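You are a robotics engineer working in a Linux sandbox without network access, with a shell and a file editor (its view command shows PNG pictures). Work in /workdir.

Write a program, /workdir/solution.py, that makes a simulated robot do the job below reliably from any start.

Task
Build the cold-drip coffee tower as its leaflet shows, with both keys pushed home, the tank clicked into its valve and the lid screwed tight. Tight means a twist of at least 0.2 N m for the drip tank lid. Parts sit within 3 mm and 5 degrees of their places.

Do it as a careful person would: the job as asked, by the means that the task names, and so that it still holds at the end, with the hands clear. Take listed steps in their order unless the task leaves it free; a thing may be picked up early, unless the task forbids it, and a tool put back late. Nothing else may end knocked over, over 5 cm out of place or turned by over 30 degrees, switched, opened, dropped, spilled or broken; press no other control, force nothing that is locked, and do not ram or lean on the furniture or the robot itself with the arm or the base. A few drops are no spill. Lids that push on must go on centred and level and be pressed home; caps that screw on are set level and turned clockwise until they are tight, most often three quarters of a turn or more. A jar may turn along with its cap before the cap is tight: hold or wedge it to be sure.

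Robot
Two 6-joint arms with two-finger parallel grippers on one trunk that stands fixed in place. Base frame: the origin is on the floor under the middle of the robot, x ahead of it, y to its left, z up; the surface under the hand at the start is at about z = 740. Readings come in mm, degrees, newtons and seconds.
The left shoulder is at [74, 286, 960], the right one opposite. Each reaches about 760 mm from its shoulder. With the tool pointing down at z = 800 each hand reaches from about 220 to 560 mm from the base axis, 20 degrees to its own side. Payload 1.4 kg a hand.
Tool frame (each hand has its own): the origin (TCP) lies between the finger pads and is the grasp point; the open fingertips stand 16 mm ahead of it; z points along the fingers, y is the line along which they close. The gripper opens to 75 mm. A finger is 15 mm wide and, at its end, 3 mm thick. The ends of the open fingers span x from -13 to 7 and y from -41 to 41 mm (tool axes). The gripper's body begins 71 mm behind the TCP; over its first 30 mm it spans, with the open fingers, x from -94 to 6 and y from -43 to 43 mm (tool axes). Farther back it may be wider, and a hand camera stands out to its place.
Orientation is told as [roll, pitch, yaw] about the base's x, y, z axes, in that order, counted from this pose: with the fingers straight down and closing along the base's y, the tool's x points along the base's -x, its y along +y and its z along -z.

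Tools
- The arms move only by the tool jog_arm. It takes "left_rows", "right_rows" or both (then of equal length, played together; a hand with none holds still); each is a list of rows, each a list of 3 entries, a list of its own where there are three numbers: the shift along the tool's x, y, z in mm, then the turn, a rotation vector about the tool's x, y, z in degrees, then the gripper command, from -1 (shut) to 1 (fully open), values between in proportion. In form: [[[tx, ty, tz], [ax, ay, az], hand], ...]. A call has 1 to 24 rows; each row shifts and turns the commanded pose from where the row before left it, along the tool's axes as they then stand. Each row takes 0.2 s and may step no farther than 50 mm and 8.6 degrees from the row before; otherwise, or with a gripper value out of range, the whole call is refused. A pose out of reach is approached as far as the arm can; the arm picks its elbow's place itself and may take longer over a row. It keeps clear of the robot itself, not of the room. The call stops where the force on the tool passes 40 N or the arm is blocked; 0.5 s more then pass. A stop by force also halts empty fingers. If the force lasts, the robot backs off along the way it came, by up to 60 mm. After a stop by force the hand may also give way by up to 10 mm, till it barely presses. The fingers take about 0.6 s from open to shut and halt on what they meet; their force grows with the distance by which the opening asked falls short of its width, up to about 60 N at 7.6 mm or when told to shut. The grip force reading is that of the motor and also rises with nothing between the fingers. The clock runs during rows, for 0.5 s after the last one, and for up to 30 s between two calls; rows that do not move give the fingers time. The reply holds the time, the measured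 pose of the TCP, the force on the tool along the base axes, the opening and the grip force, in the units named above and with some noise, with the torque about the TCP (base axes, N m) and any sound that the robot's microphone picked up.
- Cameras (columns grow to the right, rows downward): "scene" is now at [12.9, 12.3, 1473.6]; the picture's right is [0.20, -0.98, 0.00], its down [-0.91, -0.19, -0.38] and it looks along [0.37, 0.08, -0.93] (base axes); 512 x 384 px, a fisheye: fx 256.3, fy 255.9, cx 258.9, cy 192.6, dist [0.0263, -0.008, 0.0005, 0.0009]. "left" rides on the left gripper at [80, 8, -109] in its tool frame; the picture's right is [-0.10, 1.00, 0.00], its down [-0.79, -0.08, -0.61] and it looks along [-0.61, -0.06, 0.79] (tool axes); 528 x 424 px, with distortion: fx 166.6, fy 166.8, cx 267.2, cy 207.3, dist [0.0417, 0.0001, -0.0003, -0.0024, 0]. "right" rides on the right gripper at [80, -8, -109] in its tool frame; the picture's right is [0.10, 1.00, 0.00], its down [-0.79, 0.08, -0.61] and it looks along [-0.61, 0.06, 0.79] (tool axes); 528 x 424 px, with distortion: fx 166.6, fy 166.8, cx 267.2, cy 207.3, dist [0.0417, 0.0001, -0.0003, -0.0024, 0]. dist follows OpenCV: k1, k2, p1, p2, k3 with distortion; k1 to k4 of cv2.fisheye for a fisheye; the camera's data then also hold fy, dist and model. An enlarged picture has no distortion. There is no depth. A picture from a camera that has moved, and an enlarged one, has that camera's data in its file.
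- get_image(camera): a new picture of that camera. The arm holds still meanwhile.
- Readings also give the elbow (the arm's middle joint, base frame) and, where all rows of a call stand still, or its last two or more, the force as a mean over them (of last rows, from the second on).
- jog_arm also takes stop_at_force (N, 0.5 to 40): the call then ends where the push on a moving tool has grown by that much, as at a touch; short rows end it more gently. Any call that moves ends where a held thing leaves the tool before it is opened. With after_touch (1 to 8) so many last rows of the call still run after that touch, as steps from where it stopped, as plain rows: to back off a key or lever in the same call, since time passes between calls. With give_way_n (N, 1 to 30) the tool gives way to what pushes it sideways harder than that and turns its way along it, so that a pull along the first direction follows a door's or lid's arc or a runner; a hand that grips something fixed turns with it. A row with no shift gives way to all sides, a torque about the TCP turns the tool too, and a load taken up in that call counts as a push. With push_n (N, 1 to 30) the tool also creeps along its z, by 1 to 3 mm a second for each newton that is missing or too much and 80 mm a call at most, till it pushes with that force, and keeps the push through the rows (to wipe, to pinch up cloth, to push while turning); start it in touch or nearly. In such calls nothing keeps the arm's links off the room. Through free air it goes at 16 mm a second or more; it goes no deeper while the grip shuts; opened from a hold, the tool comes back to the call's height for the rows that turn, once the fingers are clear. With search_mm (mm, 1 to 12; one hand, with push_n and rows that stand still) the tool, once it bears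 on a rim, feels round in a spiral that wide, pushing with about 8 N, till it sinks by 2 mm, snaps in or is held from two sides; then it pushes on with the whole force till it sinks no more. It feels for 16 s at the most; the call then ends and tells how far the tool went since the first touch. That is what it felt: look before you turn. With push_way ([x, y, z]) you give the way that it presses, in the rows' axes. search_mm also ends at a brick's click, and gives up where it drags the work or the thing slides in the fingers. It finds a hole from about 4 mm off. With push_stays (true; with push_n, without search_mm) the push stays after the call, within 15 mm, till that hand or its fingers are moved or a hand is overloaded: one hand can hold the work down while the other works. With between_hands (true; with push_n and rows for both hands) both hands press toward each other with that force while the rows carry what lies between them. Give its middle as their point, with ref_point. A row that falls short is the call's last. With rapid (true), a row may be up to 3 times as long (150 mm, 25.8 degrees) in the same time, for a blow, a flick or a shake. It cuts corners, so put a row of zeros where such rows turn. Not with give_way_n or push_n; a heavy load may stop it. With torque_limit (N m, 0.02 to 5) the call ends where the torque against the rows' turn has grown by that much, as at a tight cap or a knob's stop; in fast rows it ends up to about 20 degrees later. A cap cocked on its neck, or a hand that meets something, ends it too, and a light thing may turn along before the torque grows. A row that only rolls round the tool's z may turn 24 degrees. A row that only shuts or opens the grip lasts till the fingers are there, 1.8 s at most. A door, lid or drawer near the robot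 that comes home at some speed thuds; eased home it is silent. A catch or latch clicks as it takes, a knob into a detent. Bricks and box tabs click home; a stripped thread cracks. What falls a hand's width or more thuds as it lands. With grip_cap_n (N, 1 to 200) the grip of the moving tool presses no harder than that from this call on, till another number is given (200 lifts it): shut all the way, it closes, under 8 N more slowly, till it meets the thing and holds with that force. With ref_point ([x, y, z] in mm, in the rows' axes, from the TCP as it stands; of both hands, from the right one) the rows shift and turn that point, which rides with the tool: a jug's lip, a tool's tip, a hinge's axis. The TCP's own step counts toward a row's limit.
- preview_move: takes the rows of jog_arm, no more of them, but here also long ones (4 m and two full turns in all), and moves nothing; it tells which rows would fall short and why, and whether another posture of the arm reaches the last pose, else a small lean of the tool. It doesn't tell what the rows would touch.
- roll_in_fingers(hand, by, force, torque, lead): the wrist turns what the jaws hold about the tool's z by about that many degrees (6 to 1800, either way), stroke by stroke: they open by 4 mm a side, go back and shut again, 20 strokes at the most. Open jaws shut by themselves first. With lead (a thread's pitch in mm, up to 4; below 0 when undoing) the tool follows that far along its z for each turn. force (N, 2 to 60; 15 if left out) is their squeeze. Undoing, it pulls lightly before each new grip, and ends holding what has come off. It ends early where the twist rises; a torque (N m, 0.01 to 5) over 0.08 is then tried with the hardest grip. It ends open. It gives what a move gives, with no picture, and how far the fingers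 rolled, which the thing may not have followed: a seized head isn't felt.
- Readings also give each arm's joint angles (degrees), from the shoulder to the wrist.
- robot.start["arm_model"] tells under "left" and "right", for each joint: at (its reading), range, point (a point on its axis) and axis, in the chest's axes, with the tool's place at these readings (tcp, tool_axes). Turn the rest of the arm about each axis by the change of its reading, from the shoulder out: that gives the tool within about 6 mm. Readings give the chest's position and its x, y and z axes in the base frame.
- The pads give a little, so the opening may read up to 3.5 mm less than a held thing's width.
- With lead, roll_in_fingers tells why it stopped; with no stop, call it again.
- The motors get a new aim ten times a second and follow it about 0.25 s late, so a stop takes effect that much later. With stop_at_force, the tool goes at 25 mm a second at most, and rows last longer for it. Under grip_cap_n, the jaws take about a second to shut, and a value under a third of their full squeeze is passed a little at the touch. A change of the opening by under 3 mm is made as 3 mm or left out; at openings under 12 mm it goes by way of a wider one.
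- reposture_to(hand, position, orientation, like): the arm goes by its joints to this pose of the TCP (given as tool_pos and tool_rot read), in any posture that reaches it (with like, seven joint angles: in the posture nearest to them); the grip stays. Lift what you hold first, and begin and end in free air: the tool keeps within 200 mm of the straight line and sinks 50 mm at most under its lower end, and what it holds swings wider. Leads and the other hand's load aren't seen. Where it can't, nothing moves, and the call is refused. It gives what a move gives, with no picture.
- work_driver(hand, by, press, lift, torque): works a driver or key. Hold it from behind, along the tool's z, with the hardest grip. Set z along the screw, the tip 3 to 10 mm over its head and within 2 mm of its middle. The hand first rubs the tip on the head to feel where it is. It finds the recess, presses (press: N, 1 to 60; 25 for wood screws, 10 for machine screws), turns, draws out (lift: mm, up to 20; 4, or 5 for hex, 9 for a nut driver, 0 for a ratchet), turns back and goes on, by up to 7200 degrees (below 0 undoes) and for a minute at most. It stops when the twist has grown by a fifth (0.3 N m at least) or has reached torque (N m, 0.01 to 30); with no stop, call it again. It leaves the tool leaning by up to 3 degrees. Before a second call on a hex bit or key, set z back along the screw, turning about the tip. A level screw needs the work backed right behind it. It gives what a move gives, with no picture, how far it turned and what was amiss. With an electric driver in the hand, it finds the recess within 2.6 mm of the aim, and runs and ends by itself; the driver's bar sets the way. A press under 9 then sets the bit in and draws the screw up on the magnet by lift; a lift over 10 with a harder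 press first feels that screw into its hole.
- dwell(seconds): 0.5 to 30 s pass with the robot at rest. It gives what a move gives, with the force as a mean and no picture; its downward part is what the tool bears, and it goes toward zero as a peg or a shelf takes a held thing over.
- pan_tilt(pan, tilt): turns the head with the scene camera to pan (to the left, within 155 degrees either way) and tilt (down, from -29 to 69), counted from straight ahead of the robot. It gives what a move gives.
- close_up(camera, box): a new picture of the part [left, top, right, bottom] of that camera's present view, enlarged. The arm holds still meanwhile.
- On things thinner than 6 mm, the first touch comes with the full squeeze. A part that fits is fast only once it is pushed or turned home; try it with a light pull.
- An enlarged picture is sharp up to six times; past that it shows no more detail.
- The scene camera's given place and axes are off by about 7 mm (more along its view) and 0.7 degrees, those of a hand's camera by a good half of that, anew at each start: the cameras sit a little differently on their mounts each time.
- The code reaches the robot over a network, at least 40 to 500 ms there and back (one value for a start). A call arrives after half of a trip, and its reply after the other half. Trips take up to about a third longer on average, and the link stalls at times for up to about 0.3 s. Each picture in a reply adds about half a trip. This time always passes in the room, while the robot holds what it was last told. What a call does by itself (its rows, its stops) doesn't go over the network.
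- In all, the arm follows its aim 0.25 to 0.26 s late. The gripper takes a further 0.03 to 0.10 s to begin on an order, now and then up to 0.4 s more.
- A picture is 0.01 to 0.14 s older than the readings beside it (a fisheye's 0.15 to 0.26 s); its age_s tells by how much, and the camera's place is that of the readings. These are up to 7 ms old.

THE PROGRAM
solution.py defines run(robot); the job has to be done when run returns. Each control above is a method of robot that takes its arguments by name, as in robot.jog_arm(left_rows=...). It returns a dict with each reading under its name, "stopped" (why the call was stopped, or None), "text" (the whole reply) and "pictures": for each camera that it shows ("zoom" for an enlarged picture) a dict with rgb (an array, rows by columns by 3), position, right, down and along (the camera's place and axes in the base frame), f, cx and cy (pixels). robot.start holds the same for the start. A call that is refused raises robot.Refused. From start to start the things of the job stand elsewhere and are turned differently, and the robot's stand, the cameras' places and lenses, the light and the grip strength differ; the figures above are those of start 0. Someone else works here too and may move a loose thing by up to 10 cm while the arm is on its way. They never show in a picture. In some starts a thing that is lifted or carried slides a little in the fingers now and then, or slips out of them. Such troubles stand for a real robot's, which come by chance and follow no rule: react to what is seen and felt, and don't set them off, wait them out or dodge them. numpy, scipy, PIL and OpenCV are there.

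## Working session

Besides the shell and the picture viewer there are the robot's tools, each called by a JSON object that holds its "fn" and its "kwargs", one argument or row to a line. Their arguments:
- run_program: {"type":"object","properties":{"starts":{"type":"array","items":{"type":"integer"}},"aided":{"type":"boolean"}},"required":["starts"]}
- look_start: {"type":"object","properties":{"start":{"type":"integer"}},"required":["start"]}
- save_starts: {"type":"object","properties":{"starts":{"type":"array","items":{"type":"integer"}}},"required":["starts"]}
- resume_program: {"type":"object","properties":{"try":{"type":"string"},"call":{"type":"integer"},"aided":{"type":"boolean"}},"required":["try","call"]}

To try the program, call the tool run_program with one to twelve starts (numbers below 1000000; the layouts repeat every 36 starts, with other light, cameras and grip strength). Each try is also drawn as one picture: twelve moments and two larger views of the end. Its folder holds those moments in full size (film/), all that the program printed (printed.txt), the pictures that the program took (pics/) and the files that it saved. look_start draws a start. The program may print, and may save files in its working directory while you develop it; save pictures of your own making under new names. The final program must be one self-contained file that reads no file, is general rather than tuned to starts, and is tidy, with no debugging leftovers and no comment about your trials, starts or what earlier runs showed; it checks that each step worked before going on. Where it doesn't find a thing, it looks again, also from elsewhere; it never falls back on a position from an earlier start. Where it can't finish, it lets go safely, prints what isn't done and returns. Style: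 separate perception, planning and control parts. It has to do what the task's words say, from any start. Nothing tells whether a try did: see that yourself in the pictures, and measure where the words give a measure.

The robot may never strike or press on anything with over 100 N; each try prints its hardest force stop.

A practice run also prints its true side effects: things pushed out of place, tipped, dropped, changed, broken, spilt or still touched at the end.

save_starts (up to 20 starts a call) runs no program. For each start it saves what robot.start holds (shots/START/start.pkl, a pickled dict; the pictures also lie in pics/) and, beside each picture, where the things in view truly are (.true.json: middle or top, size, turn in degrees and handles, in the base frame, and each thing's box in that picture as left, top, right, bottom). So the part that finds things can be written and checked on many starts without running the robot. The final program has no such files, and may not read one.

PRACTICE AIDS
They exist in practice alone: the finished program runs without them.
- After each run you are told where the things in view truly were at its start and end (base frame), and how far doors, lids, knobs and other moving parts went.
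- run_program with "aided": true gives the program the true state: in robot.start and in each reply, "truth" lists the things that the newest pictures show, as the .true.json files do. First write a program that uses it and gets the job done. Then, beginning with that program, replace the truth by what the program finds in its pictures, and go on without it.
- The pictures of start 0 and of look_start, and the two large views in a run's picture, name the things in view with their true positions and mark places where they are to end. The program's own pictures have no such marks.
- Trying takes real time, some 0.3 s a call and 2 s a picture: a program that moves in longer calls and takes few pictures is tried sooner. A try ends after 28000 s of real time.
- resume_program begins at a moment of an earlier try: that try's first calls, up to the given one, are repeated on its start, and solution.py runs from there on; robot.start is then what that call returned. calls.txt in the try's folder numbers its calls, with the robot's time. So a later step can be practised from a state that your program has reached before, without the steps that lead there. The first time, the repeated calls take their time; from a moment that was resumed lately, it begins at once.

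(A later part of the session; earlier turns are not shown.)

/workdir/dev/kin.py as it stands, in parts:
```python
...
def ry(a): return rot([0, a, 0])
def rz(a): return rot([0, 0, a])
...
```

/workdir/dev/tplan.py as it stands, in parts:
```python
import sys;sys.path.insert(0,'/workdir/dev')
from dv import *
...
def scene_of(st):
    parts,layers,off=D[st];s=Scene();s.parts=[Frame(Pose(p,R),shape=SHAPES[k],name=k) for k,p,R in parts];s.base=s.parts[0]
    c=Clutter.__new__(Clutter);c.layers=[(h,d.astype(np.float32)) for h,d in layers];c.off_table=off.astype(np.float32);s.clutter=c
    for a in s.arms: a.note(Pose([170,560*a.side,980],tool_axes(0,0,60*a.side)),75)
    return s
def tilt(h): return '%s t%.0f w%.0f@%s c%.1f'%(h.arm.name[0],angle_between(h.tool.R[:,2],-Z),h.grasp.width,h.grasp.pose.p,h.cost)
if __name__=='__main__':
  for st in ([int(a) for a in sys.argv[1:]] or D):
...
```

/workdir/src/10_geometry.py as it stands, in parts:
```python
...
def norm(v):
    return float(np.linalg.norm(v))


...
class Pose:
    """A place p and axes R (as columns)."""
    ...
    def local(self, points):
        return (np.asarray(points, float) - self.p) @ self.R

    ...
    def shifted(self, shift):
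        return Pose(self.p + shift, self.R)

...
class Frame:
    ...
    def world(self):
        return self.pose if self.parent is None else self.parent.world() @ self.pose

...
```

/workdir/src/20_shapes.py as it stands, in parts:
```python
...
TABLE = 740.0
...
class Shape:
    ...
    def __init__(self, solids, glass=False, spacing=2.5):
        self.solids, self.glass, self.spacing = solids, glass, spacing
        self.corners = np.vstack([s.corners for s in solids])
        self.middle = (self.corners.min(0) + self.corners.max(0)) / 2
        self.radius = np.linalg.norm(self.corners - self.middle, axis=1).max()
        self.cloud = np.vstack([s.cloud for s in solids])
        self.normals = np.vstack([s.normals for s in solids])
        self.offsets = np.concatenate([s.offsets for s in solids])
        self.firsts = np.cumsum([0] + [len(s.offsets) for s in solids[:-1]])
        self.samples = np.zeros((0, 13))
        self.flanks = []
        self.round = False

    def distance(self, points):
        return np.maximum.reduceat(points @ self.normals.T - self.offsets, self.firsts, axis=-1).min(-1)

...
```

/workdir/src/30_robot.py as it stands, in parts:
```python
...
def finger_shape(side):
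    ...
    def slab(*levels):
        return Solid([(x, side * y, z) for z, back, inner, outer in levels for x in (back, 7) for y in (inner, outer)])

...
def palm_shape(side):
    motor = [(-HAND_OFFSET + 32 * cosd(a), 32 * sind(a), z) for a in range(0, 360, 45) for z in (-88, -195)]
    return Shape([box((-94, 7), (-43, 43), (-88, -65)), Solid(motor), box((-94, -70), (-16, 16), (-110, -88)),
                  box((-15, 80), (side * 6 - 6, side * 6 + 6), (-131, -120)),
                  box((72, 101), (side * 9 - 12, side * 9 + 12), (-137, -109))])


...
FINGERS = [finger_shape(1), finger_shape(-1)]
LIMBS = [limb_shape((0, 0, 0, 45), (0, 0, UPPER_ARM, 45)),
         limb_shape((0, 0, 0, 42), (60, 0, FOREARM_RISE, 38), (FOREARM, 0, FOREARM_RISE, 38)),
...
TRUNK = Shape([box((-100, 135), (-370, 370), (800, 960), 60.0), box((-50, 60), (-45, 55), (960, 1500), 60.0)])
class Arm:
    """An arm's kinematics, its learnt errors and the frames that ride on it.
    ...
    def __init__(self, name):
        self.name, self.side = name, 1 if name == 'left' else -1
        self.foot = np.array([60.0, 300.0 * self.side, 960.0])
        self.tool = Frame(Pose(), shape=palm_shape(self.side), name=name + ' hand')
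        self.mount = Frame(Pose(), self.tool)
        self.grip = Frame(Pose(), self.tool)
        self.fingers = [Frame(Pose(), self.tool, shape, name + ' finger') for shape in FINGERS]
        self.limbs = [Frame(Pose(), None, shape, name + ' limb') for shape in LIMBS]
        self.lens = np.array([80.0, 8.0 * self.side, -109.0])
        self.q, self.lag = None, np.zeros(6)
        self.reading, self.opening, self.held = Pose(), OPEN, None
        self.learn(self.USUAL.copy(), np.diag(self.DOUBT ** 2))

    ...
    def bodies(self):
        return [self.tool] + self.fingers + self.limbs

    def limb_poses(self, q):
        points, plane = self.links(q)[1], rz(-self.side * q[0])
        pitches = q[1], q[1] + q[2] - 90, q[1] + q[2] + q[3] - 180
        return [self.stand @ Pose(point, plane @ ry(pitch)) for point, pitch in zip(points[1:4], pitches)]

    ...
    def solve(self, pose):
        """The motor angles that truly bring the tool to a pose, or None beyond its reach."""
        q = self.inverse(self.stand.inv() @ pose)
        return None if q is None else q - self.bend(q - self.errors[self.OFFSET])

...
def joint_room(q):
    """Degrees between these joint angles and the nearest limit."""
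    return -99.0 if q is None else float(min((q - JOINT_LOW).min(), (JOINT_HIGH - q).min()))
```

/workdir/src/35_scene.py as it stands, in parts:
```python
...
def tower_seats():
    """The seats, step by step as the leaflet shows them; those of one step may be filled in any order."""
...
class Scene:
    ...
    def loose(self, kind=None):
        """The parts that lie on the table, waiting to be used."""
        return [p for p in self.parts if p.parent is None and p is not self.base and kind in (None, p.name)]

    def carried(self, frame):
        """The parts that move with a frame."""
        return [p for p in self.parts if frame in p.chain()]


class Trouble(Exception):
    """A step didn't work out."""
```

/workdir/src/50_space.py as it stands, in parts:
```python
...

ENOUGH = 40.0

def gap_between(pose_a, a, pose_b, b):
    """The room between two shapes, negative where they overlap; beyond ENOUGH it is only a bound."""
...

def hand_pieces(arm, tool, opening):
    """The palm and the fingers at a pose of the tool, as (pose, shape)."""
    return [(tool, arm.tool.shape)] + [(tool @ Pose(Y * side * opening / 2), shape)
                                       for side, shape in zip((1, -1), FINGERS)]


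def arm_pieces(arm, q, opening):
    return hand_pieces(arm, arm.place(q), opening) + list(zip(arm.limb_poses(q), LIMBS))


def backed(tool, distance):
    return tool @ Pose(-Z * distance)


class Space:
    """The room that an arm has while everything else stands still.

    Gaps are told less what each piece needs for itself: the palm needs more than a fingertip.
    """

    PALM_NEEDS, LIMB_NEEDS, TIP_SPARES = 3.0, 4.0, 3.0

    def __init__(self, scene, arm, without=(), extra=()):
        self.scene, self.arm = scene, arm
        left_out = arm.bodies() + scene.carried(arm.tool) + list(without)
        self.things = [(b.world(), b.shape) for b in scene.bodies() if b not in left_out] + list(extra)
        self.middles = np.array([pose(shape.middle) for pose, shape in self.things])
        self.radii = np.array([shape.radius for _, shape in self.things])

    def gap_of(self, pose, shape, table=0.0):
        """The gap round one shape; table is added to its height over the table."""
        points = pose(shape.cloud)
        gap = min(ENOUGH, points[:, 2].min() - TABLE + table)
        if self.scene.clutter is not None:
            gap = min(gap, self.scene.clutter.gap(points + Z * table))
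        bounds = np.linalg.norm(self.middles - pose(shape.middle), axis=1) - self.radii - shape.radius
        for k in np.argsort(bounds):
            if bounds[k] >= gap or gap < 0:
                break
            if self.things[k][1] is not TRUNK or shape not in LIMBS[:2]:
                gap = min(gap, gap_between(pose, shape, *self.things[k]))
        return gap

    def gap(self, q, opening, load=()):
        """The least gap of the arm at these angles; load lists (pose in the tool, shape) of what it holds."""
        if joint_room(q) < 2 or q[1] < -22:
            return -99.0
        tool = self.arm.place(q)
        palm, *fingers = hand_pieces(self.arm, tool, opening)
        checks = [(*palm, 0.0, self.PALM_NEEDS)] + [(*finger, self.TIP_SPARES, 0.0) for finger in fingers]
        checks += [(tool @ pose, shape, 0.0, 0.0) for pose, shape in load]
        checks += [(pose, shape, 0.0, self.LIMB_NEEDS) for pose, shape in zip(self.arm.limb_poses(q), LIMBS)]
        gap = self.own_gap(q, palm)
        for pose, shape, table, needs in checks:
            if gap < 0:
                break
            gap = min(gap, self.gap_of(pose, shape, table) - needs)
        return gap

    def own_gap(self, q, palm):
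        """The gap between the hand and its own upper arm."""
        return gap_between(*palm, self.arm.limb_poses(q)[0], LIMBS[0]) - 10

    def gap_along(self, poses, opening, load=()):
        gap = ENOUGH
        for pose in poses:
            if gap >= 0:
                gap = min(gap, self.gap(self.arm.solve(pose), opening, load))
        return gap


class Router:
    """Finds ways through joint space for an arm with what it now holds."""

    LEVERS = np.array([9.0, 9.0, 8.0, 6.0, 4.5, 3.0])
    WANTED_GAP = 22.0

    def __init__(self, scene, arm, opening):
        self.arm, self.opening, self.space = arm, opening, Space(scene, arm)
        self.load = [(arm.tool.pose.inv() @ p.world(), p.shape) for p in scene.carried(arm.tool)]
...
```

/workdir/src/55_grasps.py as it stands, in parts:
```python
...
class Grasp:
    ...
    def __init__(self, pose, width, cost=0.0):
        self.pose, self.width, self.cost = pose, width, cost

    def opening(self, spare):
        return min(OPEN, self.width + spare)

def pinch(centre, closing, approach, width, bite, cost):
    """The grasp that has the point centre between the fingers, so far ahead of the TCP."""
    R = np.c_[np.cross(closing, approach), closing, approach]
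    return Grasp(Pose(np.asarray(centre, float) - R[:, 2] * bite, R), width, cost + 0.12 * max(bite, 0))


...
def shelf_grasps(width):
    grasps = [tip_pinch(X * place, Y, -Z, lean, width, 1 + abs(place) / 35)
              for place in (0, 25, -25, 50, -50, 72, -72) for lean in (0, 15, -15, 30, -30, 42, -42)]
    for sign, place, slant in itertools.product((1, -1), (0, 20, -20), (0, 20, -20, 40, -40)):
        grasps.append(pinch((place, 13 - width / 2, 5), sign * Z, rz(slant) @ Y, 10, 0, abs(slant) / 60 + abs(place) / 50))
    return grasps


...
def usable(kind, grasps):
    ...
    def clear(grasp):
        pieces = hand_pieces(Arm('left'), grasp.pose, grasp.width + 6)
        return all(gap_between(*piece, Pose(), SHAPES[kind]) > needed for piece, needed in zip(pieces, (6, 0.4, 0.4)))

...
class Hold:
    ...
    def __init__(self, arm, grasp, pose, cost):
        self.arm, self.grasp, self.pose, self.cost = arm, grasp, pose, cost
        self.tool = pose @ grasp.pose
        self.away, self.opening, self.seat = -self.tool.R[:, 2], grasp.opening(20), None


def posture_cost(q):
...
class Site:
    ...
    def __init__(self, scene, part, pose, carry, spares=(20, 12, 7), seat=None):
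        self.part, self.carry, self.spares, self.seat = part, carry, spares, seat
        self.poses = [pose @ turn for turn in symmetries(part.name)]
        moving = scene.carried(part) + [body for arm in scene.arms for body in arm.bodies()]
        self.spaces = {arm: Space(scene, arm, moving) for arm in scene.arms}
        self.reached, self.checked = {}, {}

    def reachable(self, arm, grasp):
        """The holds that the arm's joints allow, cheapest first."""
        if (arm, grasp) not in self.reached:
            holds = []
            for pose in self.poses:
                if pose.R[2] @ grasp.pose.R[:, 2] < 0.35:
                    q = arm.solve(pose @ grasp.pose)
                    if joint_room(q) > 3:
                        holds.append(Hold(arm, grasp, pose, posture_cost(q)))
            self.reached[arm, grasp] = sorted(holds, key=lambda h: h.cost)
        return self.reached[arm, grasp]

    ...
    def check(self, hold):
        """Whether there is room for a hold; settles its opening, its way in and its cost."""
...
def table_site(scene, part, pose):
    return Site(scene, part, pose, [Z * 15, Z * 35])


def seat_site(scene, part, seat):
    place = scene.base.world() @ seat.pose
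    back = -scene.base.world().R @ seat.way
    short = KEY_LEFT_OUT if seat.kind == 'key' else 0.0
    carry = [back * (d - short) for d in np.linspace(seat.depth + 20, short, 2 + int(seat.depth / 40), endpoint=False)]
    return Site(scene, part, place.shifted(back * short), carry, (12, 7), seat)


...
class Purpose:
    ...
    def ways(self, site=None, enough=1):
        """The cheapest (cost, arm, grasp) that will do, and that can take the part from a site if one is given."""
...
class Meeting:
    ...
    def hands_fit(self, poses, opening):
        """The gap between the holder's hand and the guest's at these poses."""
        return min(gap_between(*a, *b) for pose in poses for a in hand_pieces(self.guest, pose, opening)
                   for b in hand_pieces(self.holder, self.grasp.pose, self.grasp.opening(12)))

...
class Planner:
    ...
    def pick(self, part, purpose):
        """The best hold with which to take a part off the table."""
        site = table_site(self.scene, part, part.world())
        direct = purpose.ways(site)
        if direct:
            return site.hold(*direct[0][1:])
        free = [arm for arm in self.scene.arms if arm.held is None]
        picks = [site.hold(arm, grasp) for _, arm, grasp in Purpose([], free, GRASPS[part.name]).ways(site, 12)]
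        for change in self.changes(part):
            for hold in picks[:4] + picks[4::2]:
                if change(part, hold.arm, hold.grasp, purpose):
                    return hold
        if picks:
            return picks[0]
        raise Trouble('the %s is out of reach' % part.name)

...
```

```bash
cd /workdir; python3 - <<'EOF'
s=open('src/50_space.py').read()
a=s.index('ENOUGH = 40.0');b=s.index('def hand_pieces')
s=s[:a]+'''def gap_between(pose_a, a, pose_b, b, enough=40.0):
    """The room between two shapes, negative where they overlap, and told only up to enough."""
    link, gap = pose_b.inv() @ pose_a, enough
    if b.distance(link(a.middle)) - a.radius < enough:
        for points, shape in ((link(a.cloud), b), (link.local(b.cloud), a)):
            points = points[(np.abs(points - shape.middle) < shape.half + max(gap, 0.0)).all(1)]
            if len(points):
                gap = min(gap, shape.distance(points).min())
    return gap


'''+s[b:]
a=s.index('class Space:');b=s.index('class Router:')
s=s[:a]+'''class Space:
    """The room that an arm has while everything else stands still.

    Gaps are told less what each piece needs for itself: the palm needs more than a fingertip.
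    """

    PALM_NEEDS, LIMB_NEEDS, TIP_SPARES = 3.0, 4.0, 3.0

    def __init__(self, scene, arm, without=(), extra=(), enough=40.0):
        self.scene, self.arm, self.enough = scene, arm, enough
        left_out = arm.bodies() + scene.carried(arm.tool) + list(without)
        self.things = [(b.world(), b.shape) for b in scene.bodies() if b not in left_out] + list(extra)
        self.middles = np.array([pose(shape.middle) for pose, shape in self.things])
        self.axes = np.array([pose.R for pose, _ in self.things])
        self.halves = np.array([shape.half for _, shape in self.things])

    def gap_of(self, pose, shape, enough, spare=0.0):
        """The gap round one shape; spare is added to its height over the table and the clutter."""
        points = pose(shape.cloud) + Z * spare
        gap = min(enough, points[:, 2].min() - TABLE)
        if self.scene.clutter is not None:
            gap = min(gap, self.scene.clutter.gap(points))
        offsets = pose(shape.middle) - self.middles
        turns = np.abs(pose.R.T @ self.axes)
        bounds = np.maximum((np.abs((offsets[:, None] @ self.axes)[:, 0]) - self.halves - shape.half @ turns).max(1),
                            (np.abs(offsets @ pose.R) - shape.half - (turns @ self.halves[..., None])[..., 0]).max(1))
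        for k in np.argsort(bounds):
            if bounds[k] >= gap or gap < 0:
                break
            if self.things[k][1] is not TRUNK or shape not in LIMBS[:2]:
                gap = min(gap, gap_between(pose, shape, *self.things[k], gap))
        return gap

    def gap(self, q, opening, load=()):
        """The least gap of the arm at these angles; load lists (pose in the tool, shape) of what it holds."""
        if joint_room(q) < 2 or q[1] < -22:
            return -99.0
        tool, limbs = self.arm.place(q), self.arm.limb_poses(q)
        palm, *fingers = hand_pieces(self.arm, tool, opening)
        checks = [(*palm, 0.0, self.PALM_NEEDS)] + [(*finger, self.TIP_SPARES, 0.0) for finger in fingers]
        checks += [(tool @ pose, shape, 0.0, 0.0) for pose, shape in load]
        checks += [(pose, shape, 0.0, self.LIMB_NEEDS) for pose, shape in zip(limbs, LIMBS)]
        gap = gap_between(*palm, limbs[0], LIMBS[0], self.enough)
        for pose, shape, spare, needs in checks:
            if gap < 0:
                break
            gap = min(gap, self.gap_of(pose, shape, gap + needs, spare) - needs)
        return gap

    def gap_along(self, poses, opening, load=()):
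        gap = self.enough
        for pose in poses:
            if gap >= 0:
                gap = min(gap, self.gap(self.arm.solve(pose), opening, load))
        return gap


'''+s[b:]
open('src/50_space.py','w').write(s)
s=open('src/20_shapes.py').read()
s=s.replace('''        self.radius = np.linalg.norm(self.corners - self.middle''','''        self.half = self.corners.max(0) - self.middle
        self.radius = np.linalg.norm(self.corners - self.middle''')
open('src/20_shapes.py','w').write(s)
s=open('src/30_robot.py').read()
s=s.replace('''LIMBS = [''','''PALMS = {side: palm_shape(side) for side in (1, -1)}
LIMBS = [''').replace("shape=palm_shape(self.side)","shape=PALMS[self.side]")
s=s.replace("for y in (inner, outer)])","for y in (inner, outer)], 6.0)")
open('src/30_robot.py','w').write(s)
s=open('src/50_space.py').read()
s=s.replace("def hand_pieces(arm, tool, opening):","def hand_pieces(side, tool, opening):").replace('''    return [(tool, arm.tool.shape)] + [(tool @ Pose(Y * side * opening / 2), shape)
                                       for side, shape in zip((1, -1), FINGERS)]''','''    return [(tool, PALMS[side])] + [(tool @ Pose(Y * sign * opening / 2), shape) for sign, shape in zip((1, -1), FINGERS)]''')
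s=s.replace("hand_pieces(arm, ","hand_pieces(arm.side, ").replace("hand_pieces(self.arm, ","hand_pieces(self.arm.side, ")
open('src/50_space.py','w').write(s)
s=open('src/55_grasps.py').read()
s=s.replace("hand_pieces(Arm('left'), ","hand_pieces(1, ").replace("hand_pieces(self.guest, ","hand_pieces(self.guest.side, ").replace("hand_pieces(self.holder, ","hand_pieces(self.holder.side, ")
s=s.replace("SHAPES[kind]) > needed","SHAPES[kind], 7) > needed")
s=s.replace('''    for sign, place, slant in itertools.product((1, -1), (0, 20, -20), (0, 20, -20, 40, -40)):
        grasps.append(pinch((place, 13 - width / 2, 5), sign * Z, rz(slant) @ Y, 10, 0, abs(slant) / 60 + abs(place) / 50))
''','''    for sign, place, lean in itertools.product((1, -1), (34, 45, 60, 75), (60, 75, 90)):
        grasps.append(pinch((place, 0, 9 if sign > 0 else 3), sign * Y, ry(lean) @ -Z, width, 0, place / 35))
    for sign, slant in itertools.product((1, -1), (0, 20, -20, 40, -40)):
        grasps += [pinch((place, 13 - width / 2, 5), sign * Z, rz(slant) @ Y, 10, 0, abs(slant) / 60 + abs(place) / 50)
                   for place in (0, 20, -20)]
        grasps.append(pinch((84, 0, 5), sign * Z, rz(slant) @ -X, 10, 0, 2.5))
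''')
s=s.replace('''                if pose.R[2] @ grasp.pose.R[:, 2] < 0.35:
                    q = arm.solve(pose @ grasp.pose)
''','''                tool = pose @ grasp.pose
                if tool.R[2, 2] < 0.35 and tool.p[2] + (grasp.hand @ tool.R[2]).min() > TABLE - 1:
                    q = arm.solve(tool)
''')
s=s.replace('''        self.pose, self.width, self.cost = pose, width, cost

''','''        self.pose, self.width, self.cost = pose, width, cost
        self.hand = np.vstack([at(shape.corners) for at, shape in hand_pieces(1, Pose(), width)])

''')
s=s.replace("Space(scene, arm, moving) for arm","Space(scene, arm, moving, enough=10.0) for arm")
s=s.replace('''        site = table_site(self.scene, part, part.world())
        direct''','''        if not purpose.ways():
            raise Trouble('no hand can bring the %s to its place' % part.name)
        site = table_site(self.scene, part, part.world())
        direct''')
s=s.replace("min(gap_between(*a, *b) for","min(gap_between(*a, *b, 10.0) for")
open('src/55_grasps.py','w').write(s)
EOF
export OMP_NUM_THREADS=1; timeout 280 python3 dev/tplan.py 0 7 > /tmp/a.txt & timeout 280 python3 dev/tplan.py 5 13 > /tmp/b.txt; wait; cat /tmp/a.txt /tmp/b.txt
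```

```text
load 0.8 {'carafe': 72, 'funnel': 72, 'chamber': 131, 'filter': 53, 'spreader': 72, 'valve': 72, 'tank': 144, 'lid': 144, 'upright': 126, 'wide shelf': 106, 'narrow shelf': 106, 'key': 68}
== start 0 [405.  48. 740.] 78
  carafe        0.1s pick r t30 w58@[ 0.  0. 38.] c0.0 -> r t30 w58@[ 0.  0. 38.] c0.0
  funnel        3.5s pick r t15 w48@[-2.  0. 22.] c0.4 -> r t15 w48@[-2.  0. 22.] c2.1
  upright       0.1s pick l t15 w56@[  0. -11. 105.] c2.6 -> l t75 w56@[  0. -11. 105.] c1.2
  upright       0.9s pick l t0 w36@[  0.  -3. 138.] c1.7 | hand [ 329. -149.  852.] -> r t60 w12@[  0.   0. 190.] c1.0
  wide shelf    0.2s TROUBLE no hand can bring the wide shelf to its place[447. 391. 748.] -> FAIL
  chamber       1.7s pick r t45 w52@[ 4.  0. 62.] c1.0 -> r t45 w52@[ 4.  0. 62.] c4.8
load 0.8 {'carafe': 72, 'funnel': 72, 'chamber': 131, 'filter': 53, 'spreader': 72, 'valve': 72, 'tank': 144, 'lid': 144, 'upright': 126, 'wide shelf': 106, 'narrow shelf': 106, 'key': 68}
== start 5 [427. -20. 740.] -176
  carafe        0.2s pick l t30 w58@[ 0.  0. 38.] c0.0 -> l t30 w58@[ 0.  0. 38.] c0.0
  funnel        2.8s pick r t15 w48@[-2.  0. 22.] c0.4 -> r t15 w48@[-2.  0. 22.] c2.0
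  upright       0.2s pick l t0 w36@[  0.  -3. 226.] c1.8 -> l t90 w36@[  0.  -3. 226.] c0.5
  upright       0.1s pick l t15 w36@[  0.  -4. 143.] c1.8 -> l t75 w36@[  0.  -4. 143.] c0.6
  wide shelf   219.5s pick l t0 w58@[ 0.  0. 16.] c2.0 | put [470. 180.] | pick l t0 w58@[ 0.  0. 16.] c2.1 | put [470. 180.] | pick l t0 w58@[ 0.  0. 16.] c2.1 | put [470. 180.] -> FAIL
  chamber       1.3s pick r t45 w52@[ 4.  0. 62.] c1.3 -> r t45 w52@[ 4.  0. 62.] c4.6
```

```bash
cd /workdir; cat > dev/why.py <<'EOF'
import sys;sys.path.insert(0,'/workdir/dev')
from tplan import *
def why(sp,q,opening,load=()):
    if joint_room(q)<2: return 'joint'
    if q[1]<-22: return 'fold'
    arm=sp.arm;out=[]
    for n,(pose,shape) in zip(('palm','f1','f2','upper','fore','wrist'),arm_pieces(arm,q,opening)):
        for p,s in sp.things:
            if s is TRUNK and n in('upper','fore'): continue
            g=gap_between(pose,shape,p,s)-(3 if n=='palm' else 0 if n[0]=='f' and len(n)==2 else 4)
            out.append((g,n+'/'+next((k for k,v in SHAPES.items() if v is s),'trunk' if s is TRUNK else 'robot')))
        pts=pose(shape.cloud)+Z*(3 if n in('f1','f2') else -3);out.append((pts[:,2].min()-TABLE,n+'/table'));out.append((sp.scene.clutter.gap(pts),n+'/clutter'))
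    out.append((gap_between(arm.place(q),arm.tool.shape,arm.limb_poses(q)[0],LIMBS[0]),'own'))
    g,n=min(out);return '%s %.0f'%(n,g)
def upto(st,kind):
    s=scene_of(st)
    for step in tower_seats():
        if step[0].kind==kind: return s,step
        for seat in step:
            part=s.loose(seat.kind)[-1];part.parent=s.base;part.pose=seat.pose
def report(s,site,kind,n=25):
  rows=[]
  for a in s.arms:
    for g in GRASPS[kind]:
        for h in site.reachable(a,g)[:2]: rows.append((h.cost+g.cost,a,g,h))
  print(len(rows),'reachable')
  for c,a,g,h in sorted(rows,key=lambda r:r[0])[:n]:
        sp=site.spaces[a]
        print(a.name,g.width,g.pose.p,'z',h.tool.R[:,2]*10,'x',h.tool.R[:,0]*10,'%.1f'%c,a.solve(h.tool),[why(sp,a.solve(t),g.width+7) for t in (h.tool,h.tool.shifted(site.carry[0]),backed(h.tool,55))],site.check(h))
if __name__=='__main__':
    st,kind=int(sys.argv[1]),sys.argv[2];s,step=upto(st,kind);part=s.loose(kind)[0]
    if len(sys.argv)>3: report(s,table_site(s,part,part.pose),kind)
    else:
        for seat in step: report(s,seat_site(s,part,seat),kind)
EOF
export OMP_NUM_THREADS=1; timeout 60 python3 dev/why.py 0 'wide shelf'; timeout 60 python3 dev/why.py 0 filter | head -16
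```

```text
load 0.7 {'carafe': 72, 'funnel': 72, 'chamber': 131, 'filter': 53, 'spreader': 72, 'valve': 72, 'tank': 144, 'lid': 144, 'upright': 126, 'wide shelf': 106, 'narrow shelf': 106, 'key': 68}
115 reachable
right 58 [34.  0.  3.] z [ 2.  8. -5.] x [-1. -5. -9.] 1.2 [ 32.  23. 121. -15.  51. -27.] ['palm/upright -14', 'f2/upright 21', 'f2/upright 14'] False
right 58 [34.  0.  3.] z [ 2.  9. -3.] x [ -1.  -3. -10.] 1.5 [ 28.  28. 132. -48.  42. -16.] ['f1/upright 5', 'f2/upright 21', 'f2/upright 9'] False
right 58 [45.  0.  3.] z [ 2.  8. -5.] x [-1. -5. -9.] 1.6 [ 30.  21. 123. -15.  50. -28.] ['palm/upright -9', 'f2/upright 21', 'f2/upright 14'] False
right 58 [-4.  0. 18.] z [  1.   3. -10.] x [-2. -9. -3.] 1.6 [ 44.  49.  54.  63.  81. -32.] ['palm/upright -14', 'joint', 'palm/upright -0'] False
left 58 [ 0.  0. 16.] z [  0.   0. -10.] x [ 2. 10.  0.] 1.7 [ 41.  43.  67.  70.  89. -61.] ['palm/upright -24', 'joint', 'palm/upright -12'] False
right 58 [45.  0.  3.] z [ 2.  9. -3.] x [ -1.  -3. -10.] 1.8 [ 27.  27. 134. -48.  41. -17.] ['f2/upright 4', 'f2/upright 21', 'palm/tank 12'] False
right 58 [-0.  0. 18.] z [ 1.  5. -9.] x [-2. -8. -5.] 1.9 [ 42.  36.  79.  39.  72. -32.] ['palm/upright -12', 'joint', 'palm/upright -12'] False
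left 58 [-4.  0. 18.] z [ -1.  -3. -10.] x [ 2.  9. -3.] 2.0 [ 35.  35.  78.  60.  75. -66.] ['palm/upright -14', 'joint', 'palm/upright -0'] False
right 58 [60.  0.  3.] z [ 2.  8. -5.] x [-1. -5. -9.] 2.0 [ 29.  20. 125. -14.  48. -29.] ['palm/upright 2', 'f2/upright 21', 'f1/upright 25'] False
right 58 [60.  0.  3.] z [ 2.  9. -3.] x [ -1.  -3. -10.] 2.3 [ 25.  25. 136. -48.  39. -18.] ['f2/upright 4', 'f2/upright 21', 'palm/tank 12'] False
right 58 [-29.   0.  18.] z [  1.   3. -10.] x [-2. -9. -3.] 2.3 [ 43.  43.  65.  59.  80. -34.] ['palm/upright -9', 'joint', 'palm/upright -12'] False
right 58 [-3.  0. 17.] z [ 1.  7. -7.] x [-2. -7. -7.] 2.3 [ 39.  29.  96.  20.  64. -31.] ['palm/upright -28', 'fore/base 36', 'palm/upright -13'] False
left 58 [34.  0.  9.] z [-2. -8. -5.] x [-1. -5.  9.] 2.4 [ 8. 44. 97. 46. 29. 82.] ['f2/upright 4', 'f2/upright 21', 'f2/upright 14'] False
left 58 [-24.   0.  16.] z [  0.   0. -10.] x [ 2. 10.  0.] 2.4 [ 38.  40.  72.  68.  89. -64.] ['palm/upright -13', 'joint', 'palm/upright -12'] False
right 58 [75.  0.  3.] z [ 2.  8. -5.] x [-1. -5. -9.] 2.5 [ 27.  18. 128. -14.  47. -31.] ['f2/upright 4', 'f2/upright 21', 'fore/base 36'] False
left 58 [34.  0.  3.] z [-2. -8. -5.] x [ 1.  5. -9.] 2.5 [ 14.  33.  97.  45.  29. -85.] ['palm/upright -14', 'f1/upright 21', 'f1/upright 14'] False
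left 58 [-0.  0. 18.] z [-1. -5. -9.] x [ 2.  8. -5.] 2.5 [ 30.  31.  86.  52.  61. -70.] ['palm/upright -12', 'joint', 'palm/upright -12'] False
right 58 [21.  0. 18.] z [  1.   3. -10.] x [-2. -9. -3.] 2.6 [ 46.  58.  39.  70.  81. -31.] ['palm/upright -14', 'joint', 'palm/upright -7'] False
right 58 [25.  0. 18.] z [ 1.  5. -9.] x [-2. -8. -5.] 2.6 [ 43.  41.  71.  42.  73. -30.] ['palm/upright -13', 'joint', 'palm/upright -4'] False
right 58 [-25.   0.  18.] z [ 1.  5. -9.] x [-2. -8. -5.] 2.6 [ 40.  32.  86.  37.  71. -34.] ['palm/upright -29', 'f2/upright 27', 'palm/upright -14'] False
left 58 [21.  0. 18.] z [ -1.  -3. -10.] x [ 2.  9. -3.] 2.7 [ 38.  37.  75.  61.  75. -63.] ['palm/upright -14', 'joint', 'palm/upright -7'] False
left 58 [-29.   0.  18.] z [ -1.  -3. -10.] x [ 2.  9. -3.] 2.7 [ 32.  33.  81.  60.  75. -70.] ['palm/upright -9', 'joint', 'palm/upright -12'] False
left 58 [ 5.  0. 17.] z [ -1.  -3. -10.] x [-2. -9.  3.] 2.7 [ 24.  32.  90.  56.  74. 102.] ['palm/upright -20', 'joint', 'palm/upright -14'] False
right 58 [75.  0.  3.] z [ 2.  9. -3.] x [ -1.  -3. -10.] 2.7 [ 23.  24. 138. -48.  37. -19.] ['f2/upright 4', 'f2/upright 21', 'palm/tank 11'] False
left 58 [45.  0.  9.] z [-2. -8. -5.] x [-1. -5.  9.] 2.8 [ 6. 45. 96. 49. 30. 79.] ['f2/upright 4', 'f2/upright 21', 'f2/upright 14'] False
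load 0.8 {'carafe': 72, 'funnel': 72, 'chamber': 131, 'filter': 53, 'spreader': 72, 'valve': 72, 'tank': 144, 'lid': 144, 'upright': 126, 'wide shelf': 106, 'narrow shelf': 106, 'key': 68}
137 reachable
right 7.8 [ 0.  0. 67.] z [ 5.  5. -7.] x [-5. -5. -7.] 0.0 [44. 20. 97. 18. 87. -2.] ['palm/upright -14', 'f2/upright 19', 'f2/upright -7'] False
left 7.8 [ 0.  0. 67.] z [ 5. -5. -7.] x [-5.  5. -7.] 0.0 [ 34.   7. 114.  15.  83.  -5.] ['palm/upright -6', 'f1/upright 19', 'f1/upright 15'] False
left 7.8 [ 0.  0. 67.] z [ 6. -3. -7.] x [-6.  3. -7.] 0.0 [ 38.   7. 113.  15.  97.   8.] ['f2/chamber -6', 'f1/upright 23', 'f1/upright 22'] False
right 7.8 [ 0.  0. 67.] z [ 6.  6. -5.] x [-3. -4. -9.] 0.1 [ 44.  13. 116. -10.  86.  -1.] ['palm/upright -14', 'f2/upright 15', 'f2/upright -3'] False
right 7.8 [ 0.  0. 67.] z [ 6.  4. -7.] x [-6. -4. -7.] 0.1 [47. 20. 96. 19. 99. 11.] ['palm/upright -13', 'f2/upright 19', 'f2/upright 6'] False
left 7.8 [ 0.  0. 67.] z [ 6. -6. -5.] x [-4.  3. -9.] 0.1 [ 33.   0. 131. -11.  81.  -4.] ['palm/upright -6', 'f1/upright 15', 'f1/upright 15'] False
left 7.8 [ 0.  0. 67.] z [ 8. -4. -5.] x [-4.  2. -9.] 0.1 [ 39.   1. 131. -11.  99.   6.] ['f2/chamber -4', 'f1/upright 19', 'f2/chamber 22'] False
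right 7.8 [ 0.  0. 67.] z [ 7.  5. -5.] x [-4. -3. -9.] 0.1 [ 48.  14. 115.  -8. 103.   9.] ['palm/upright -13', 'f2/upright 15', 'f2/upright 7'] False
left 7.8 [ 0.  0. 67.] z [ 4. -3. -9.] x [-6.  6. -5.] 0.1 [35. 17. 94. 39. 85. -6.] ['f1/chamber -7', 'f1/upright 25', 'f1/upright 14'] False
right 7.8 [ 0.  0. 67.] z [ 3.  4. -9.] x [-6. -6. -5.] 0.1 [44. 32. 73. 45. 87. -3.] ['palm/upright -8', 'f2/upright 26', 'f2/upright -1'] False
left 7.8 [ 0.  0. 67.] z [ 4. -2. -9.] x [-8.  4. -5.] 0.2 [36. 17. 94. 39. 94.  8.] ['f2/chamber -7', 'f1/upright 26', 'f1/upright 18'] False
right 7.8 [ 0.  0. 67.] z [ 4.  3. -9.] x [-7. -5. -5.] 0.2 [46. 32. 72. 46. 96. 12.] ['palm/upright -9', 'f2/upright 24', 'f2/upright 5'] False
right 7.8 [ 0.  0. 67.] z [ 6.  7. -3.] x [ -2.  -2. -10.] 0.3 [ 43.  13. 131. -40.  85.  -0.] ['palm/upright -14', 'f2/upright 7', 'f2/upright -3'] False
left 7.8 [ 0.  0. 67.] z [ 7. -6. -3.] x [ -2.   2. -10.] 0.3 [ 32.   1. 145. -41.  80.  -2.] ['f1/chamber -1', 'f1/upright 12', 'f2/chamber 14'] False
```

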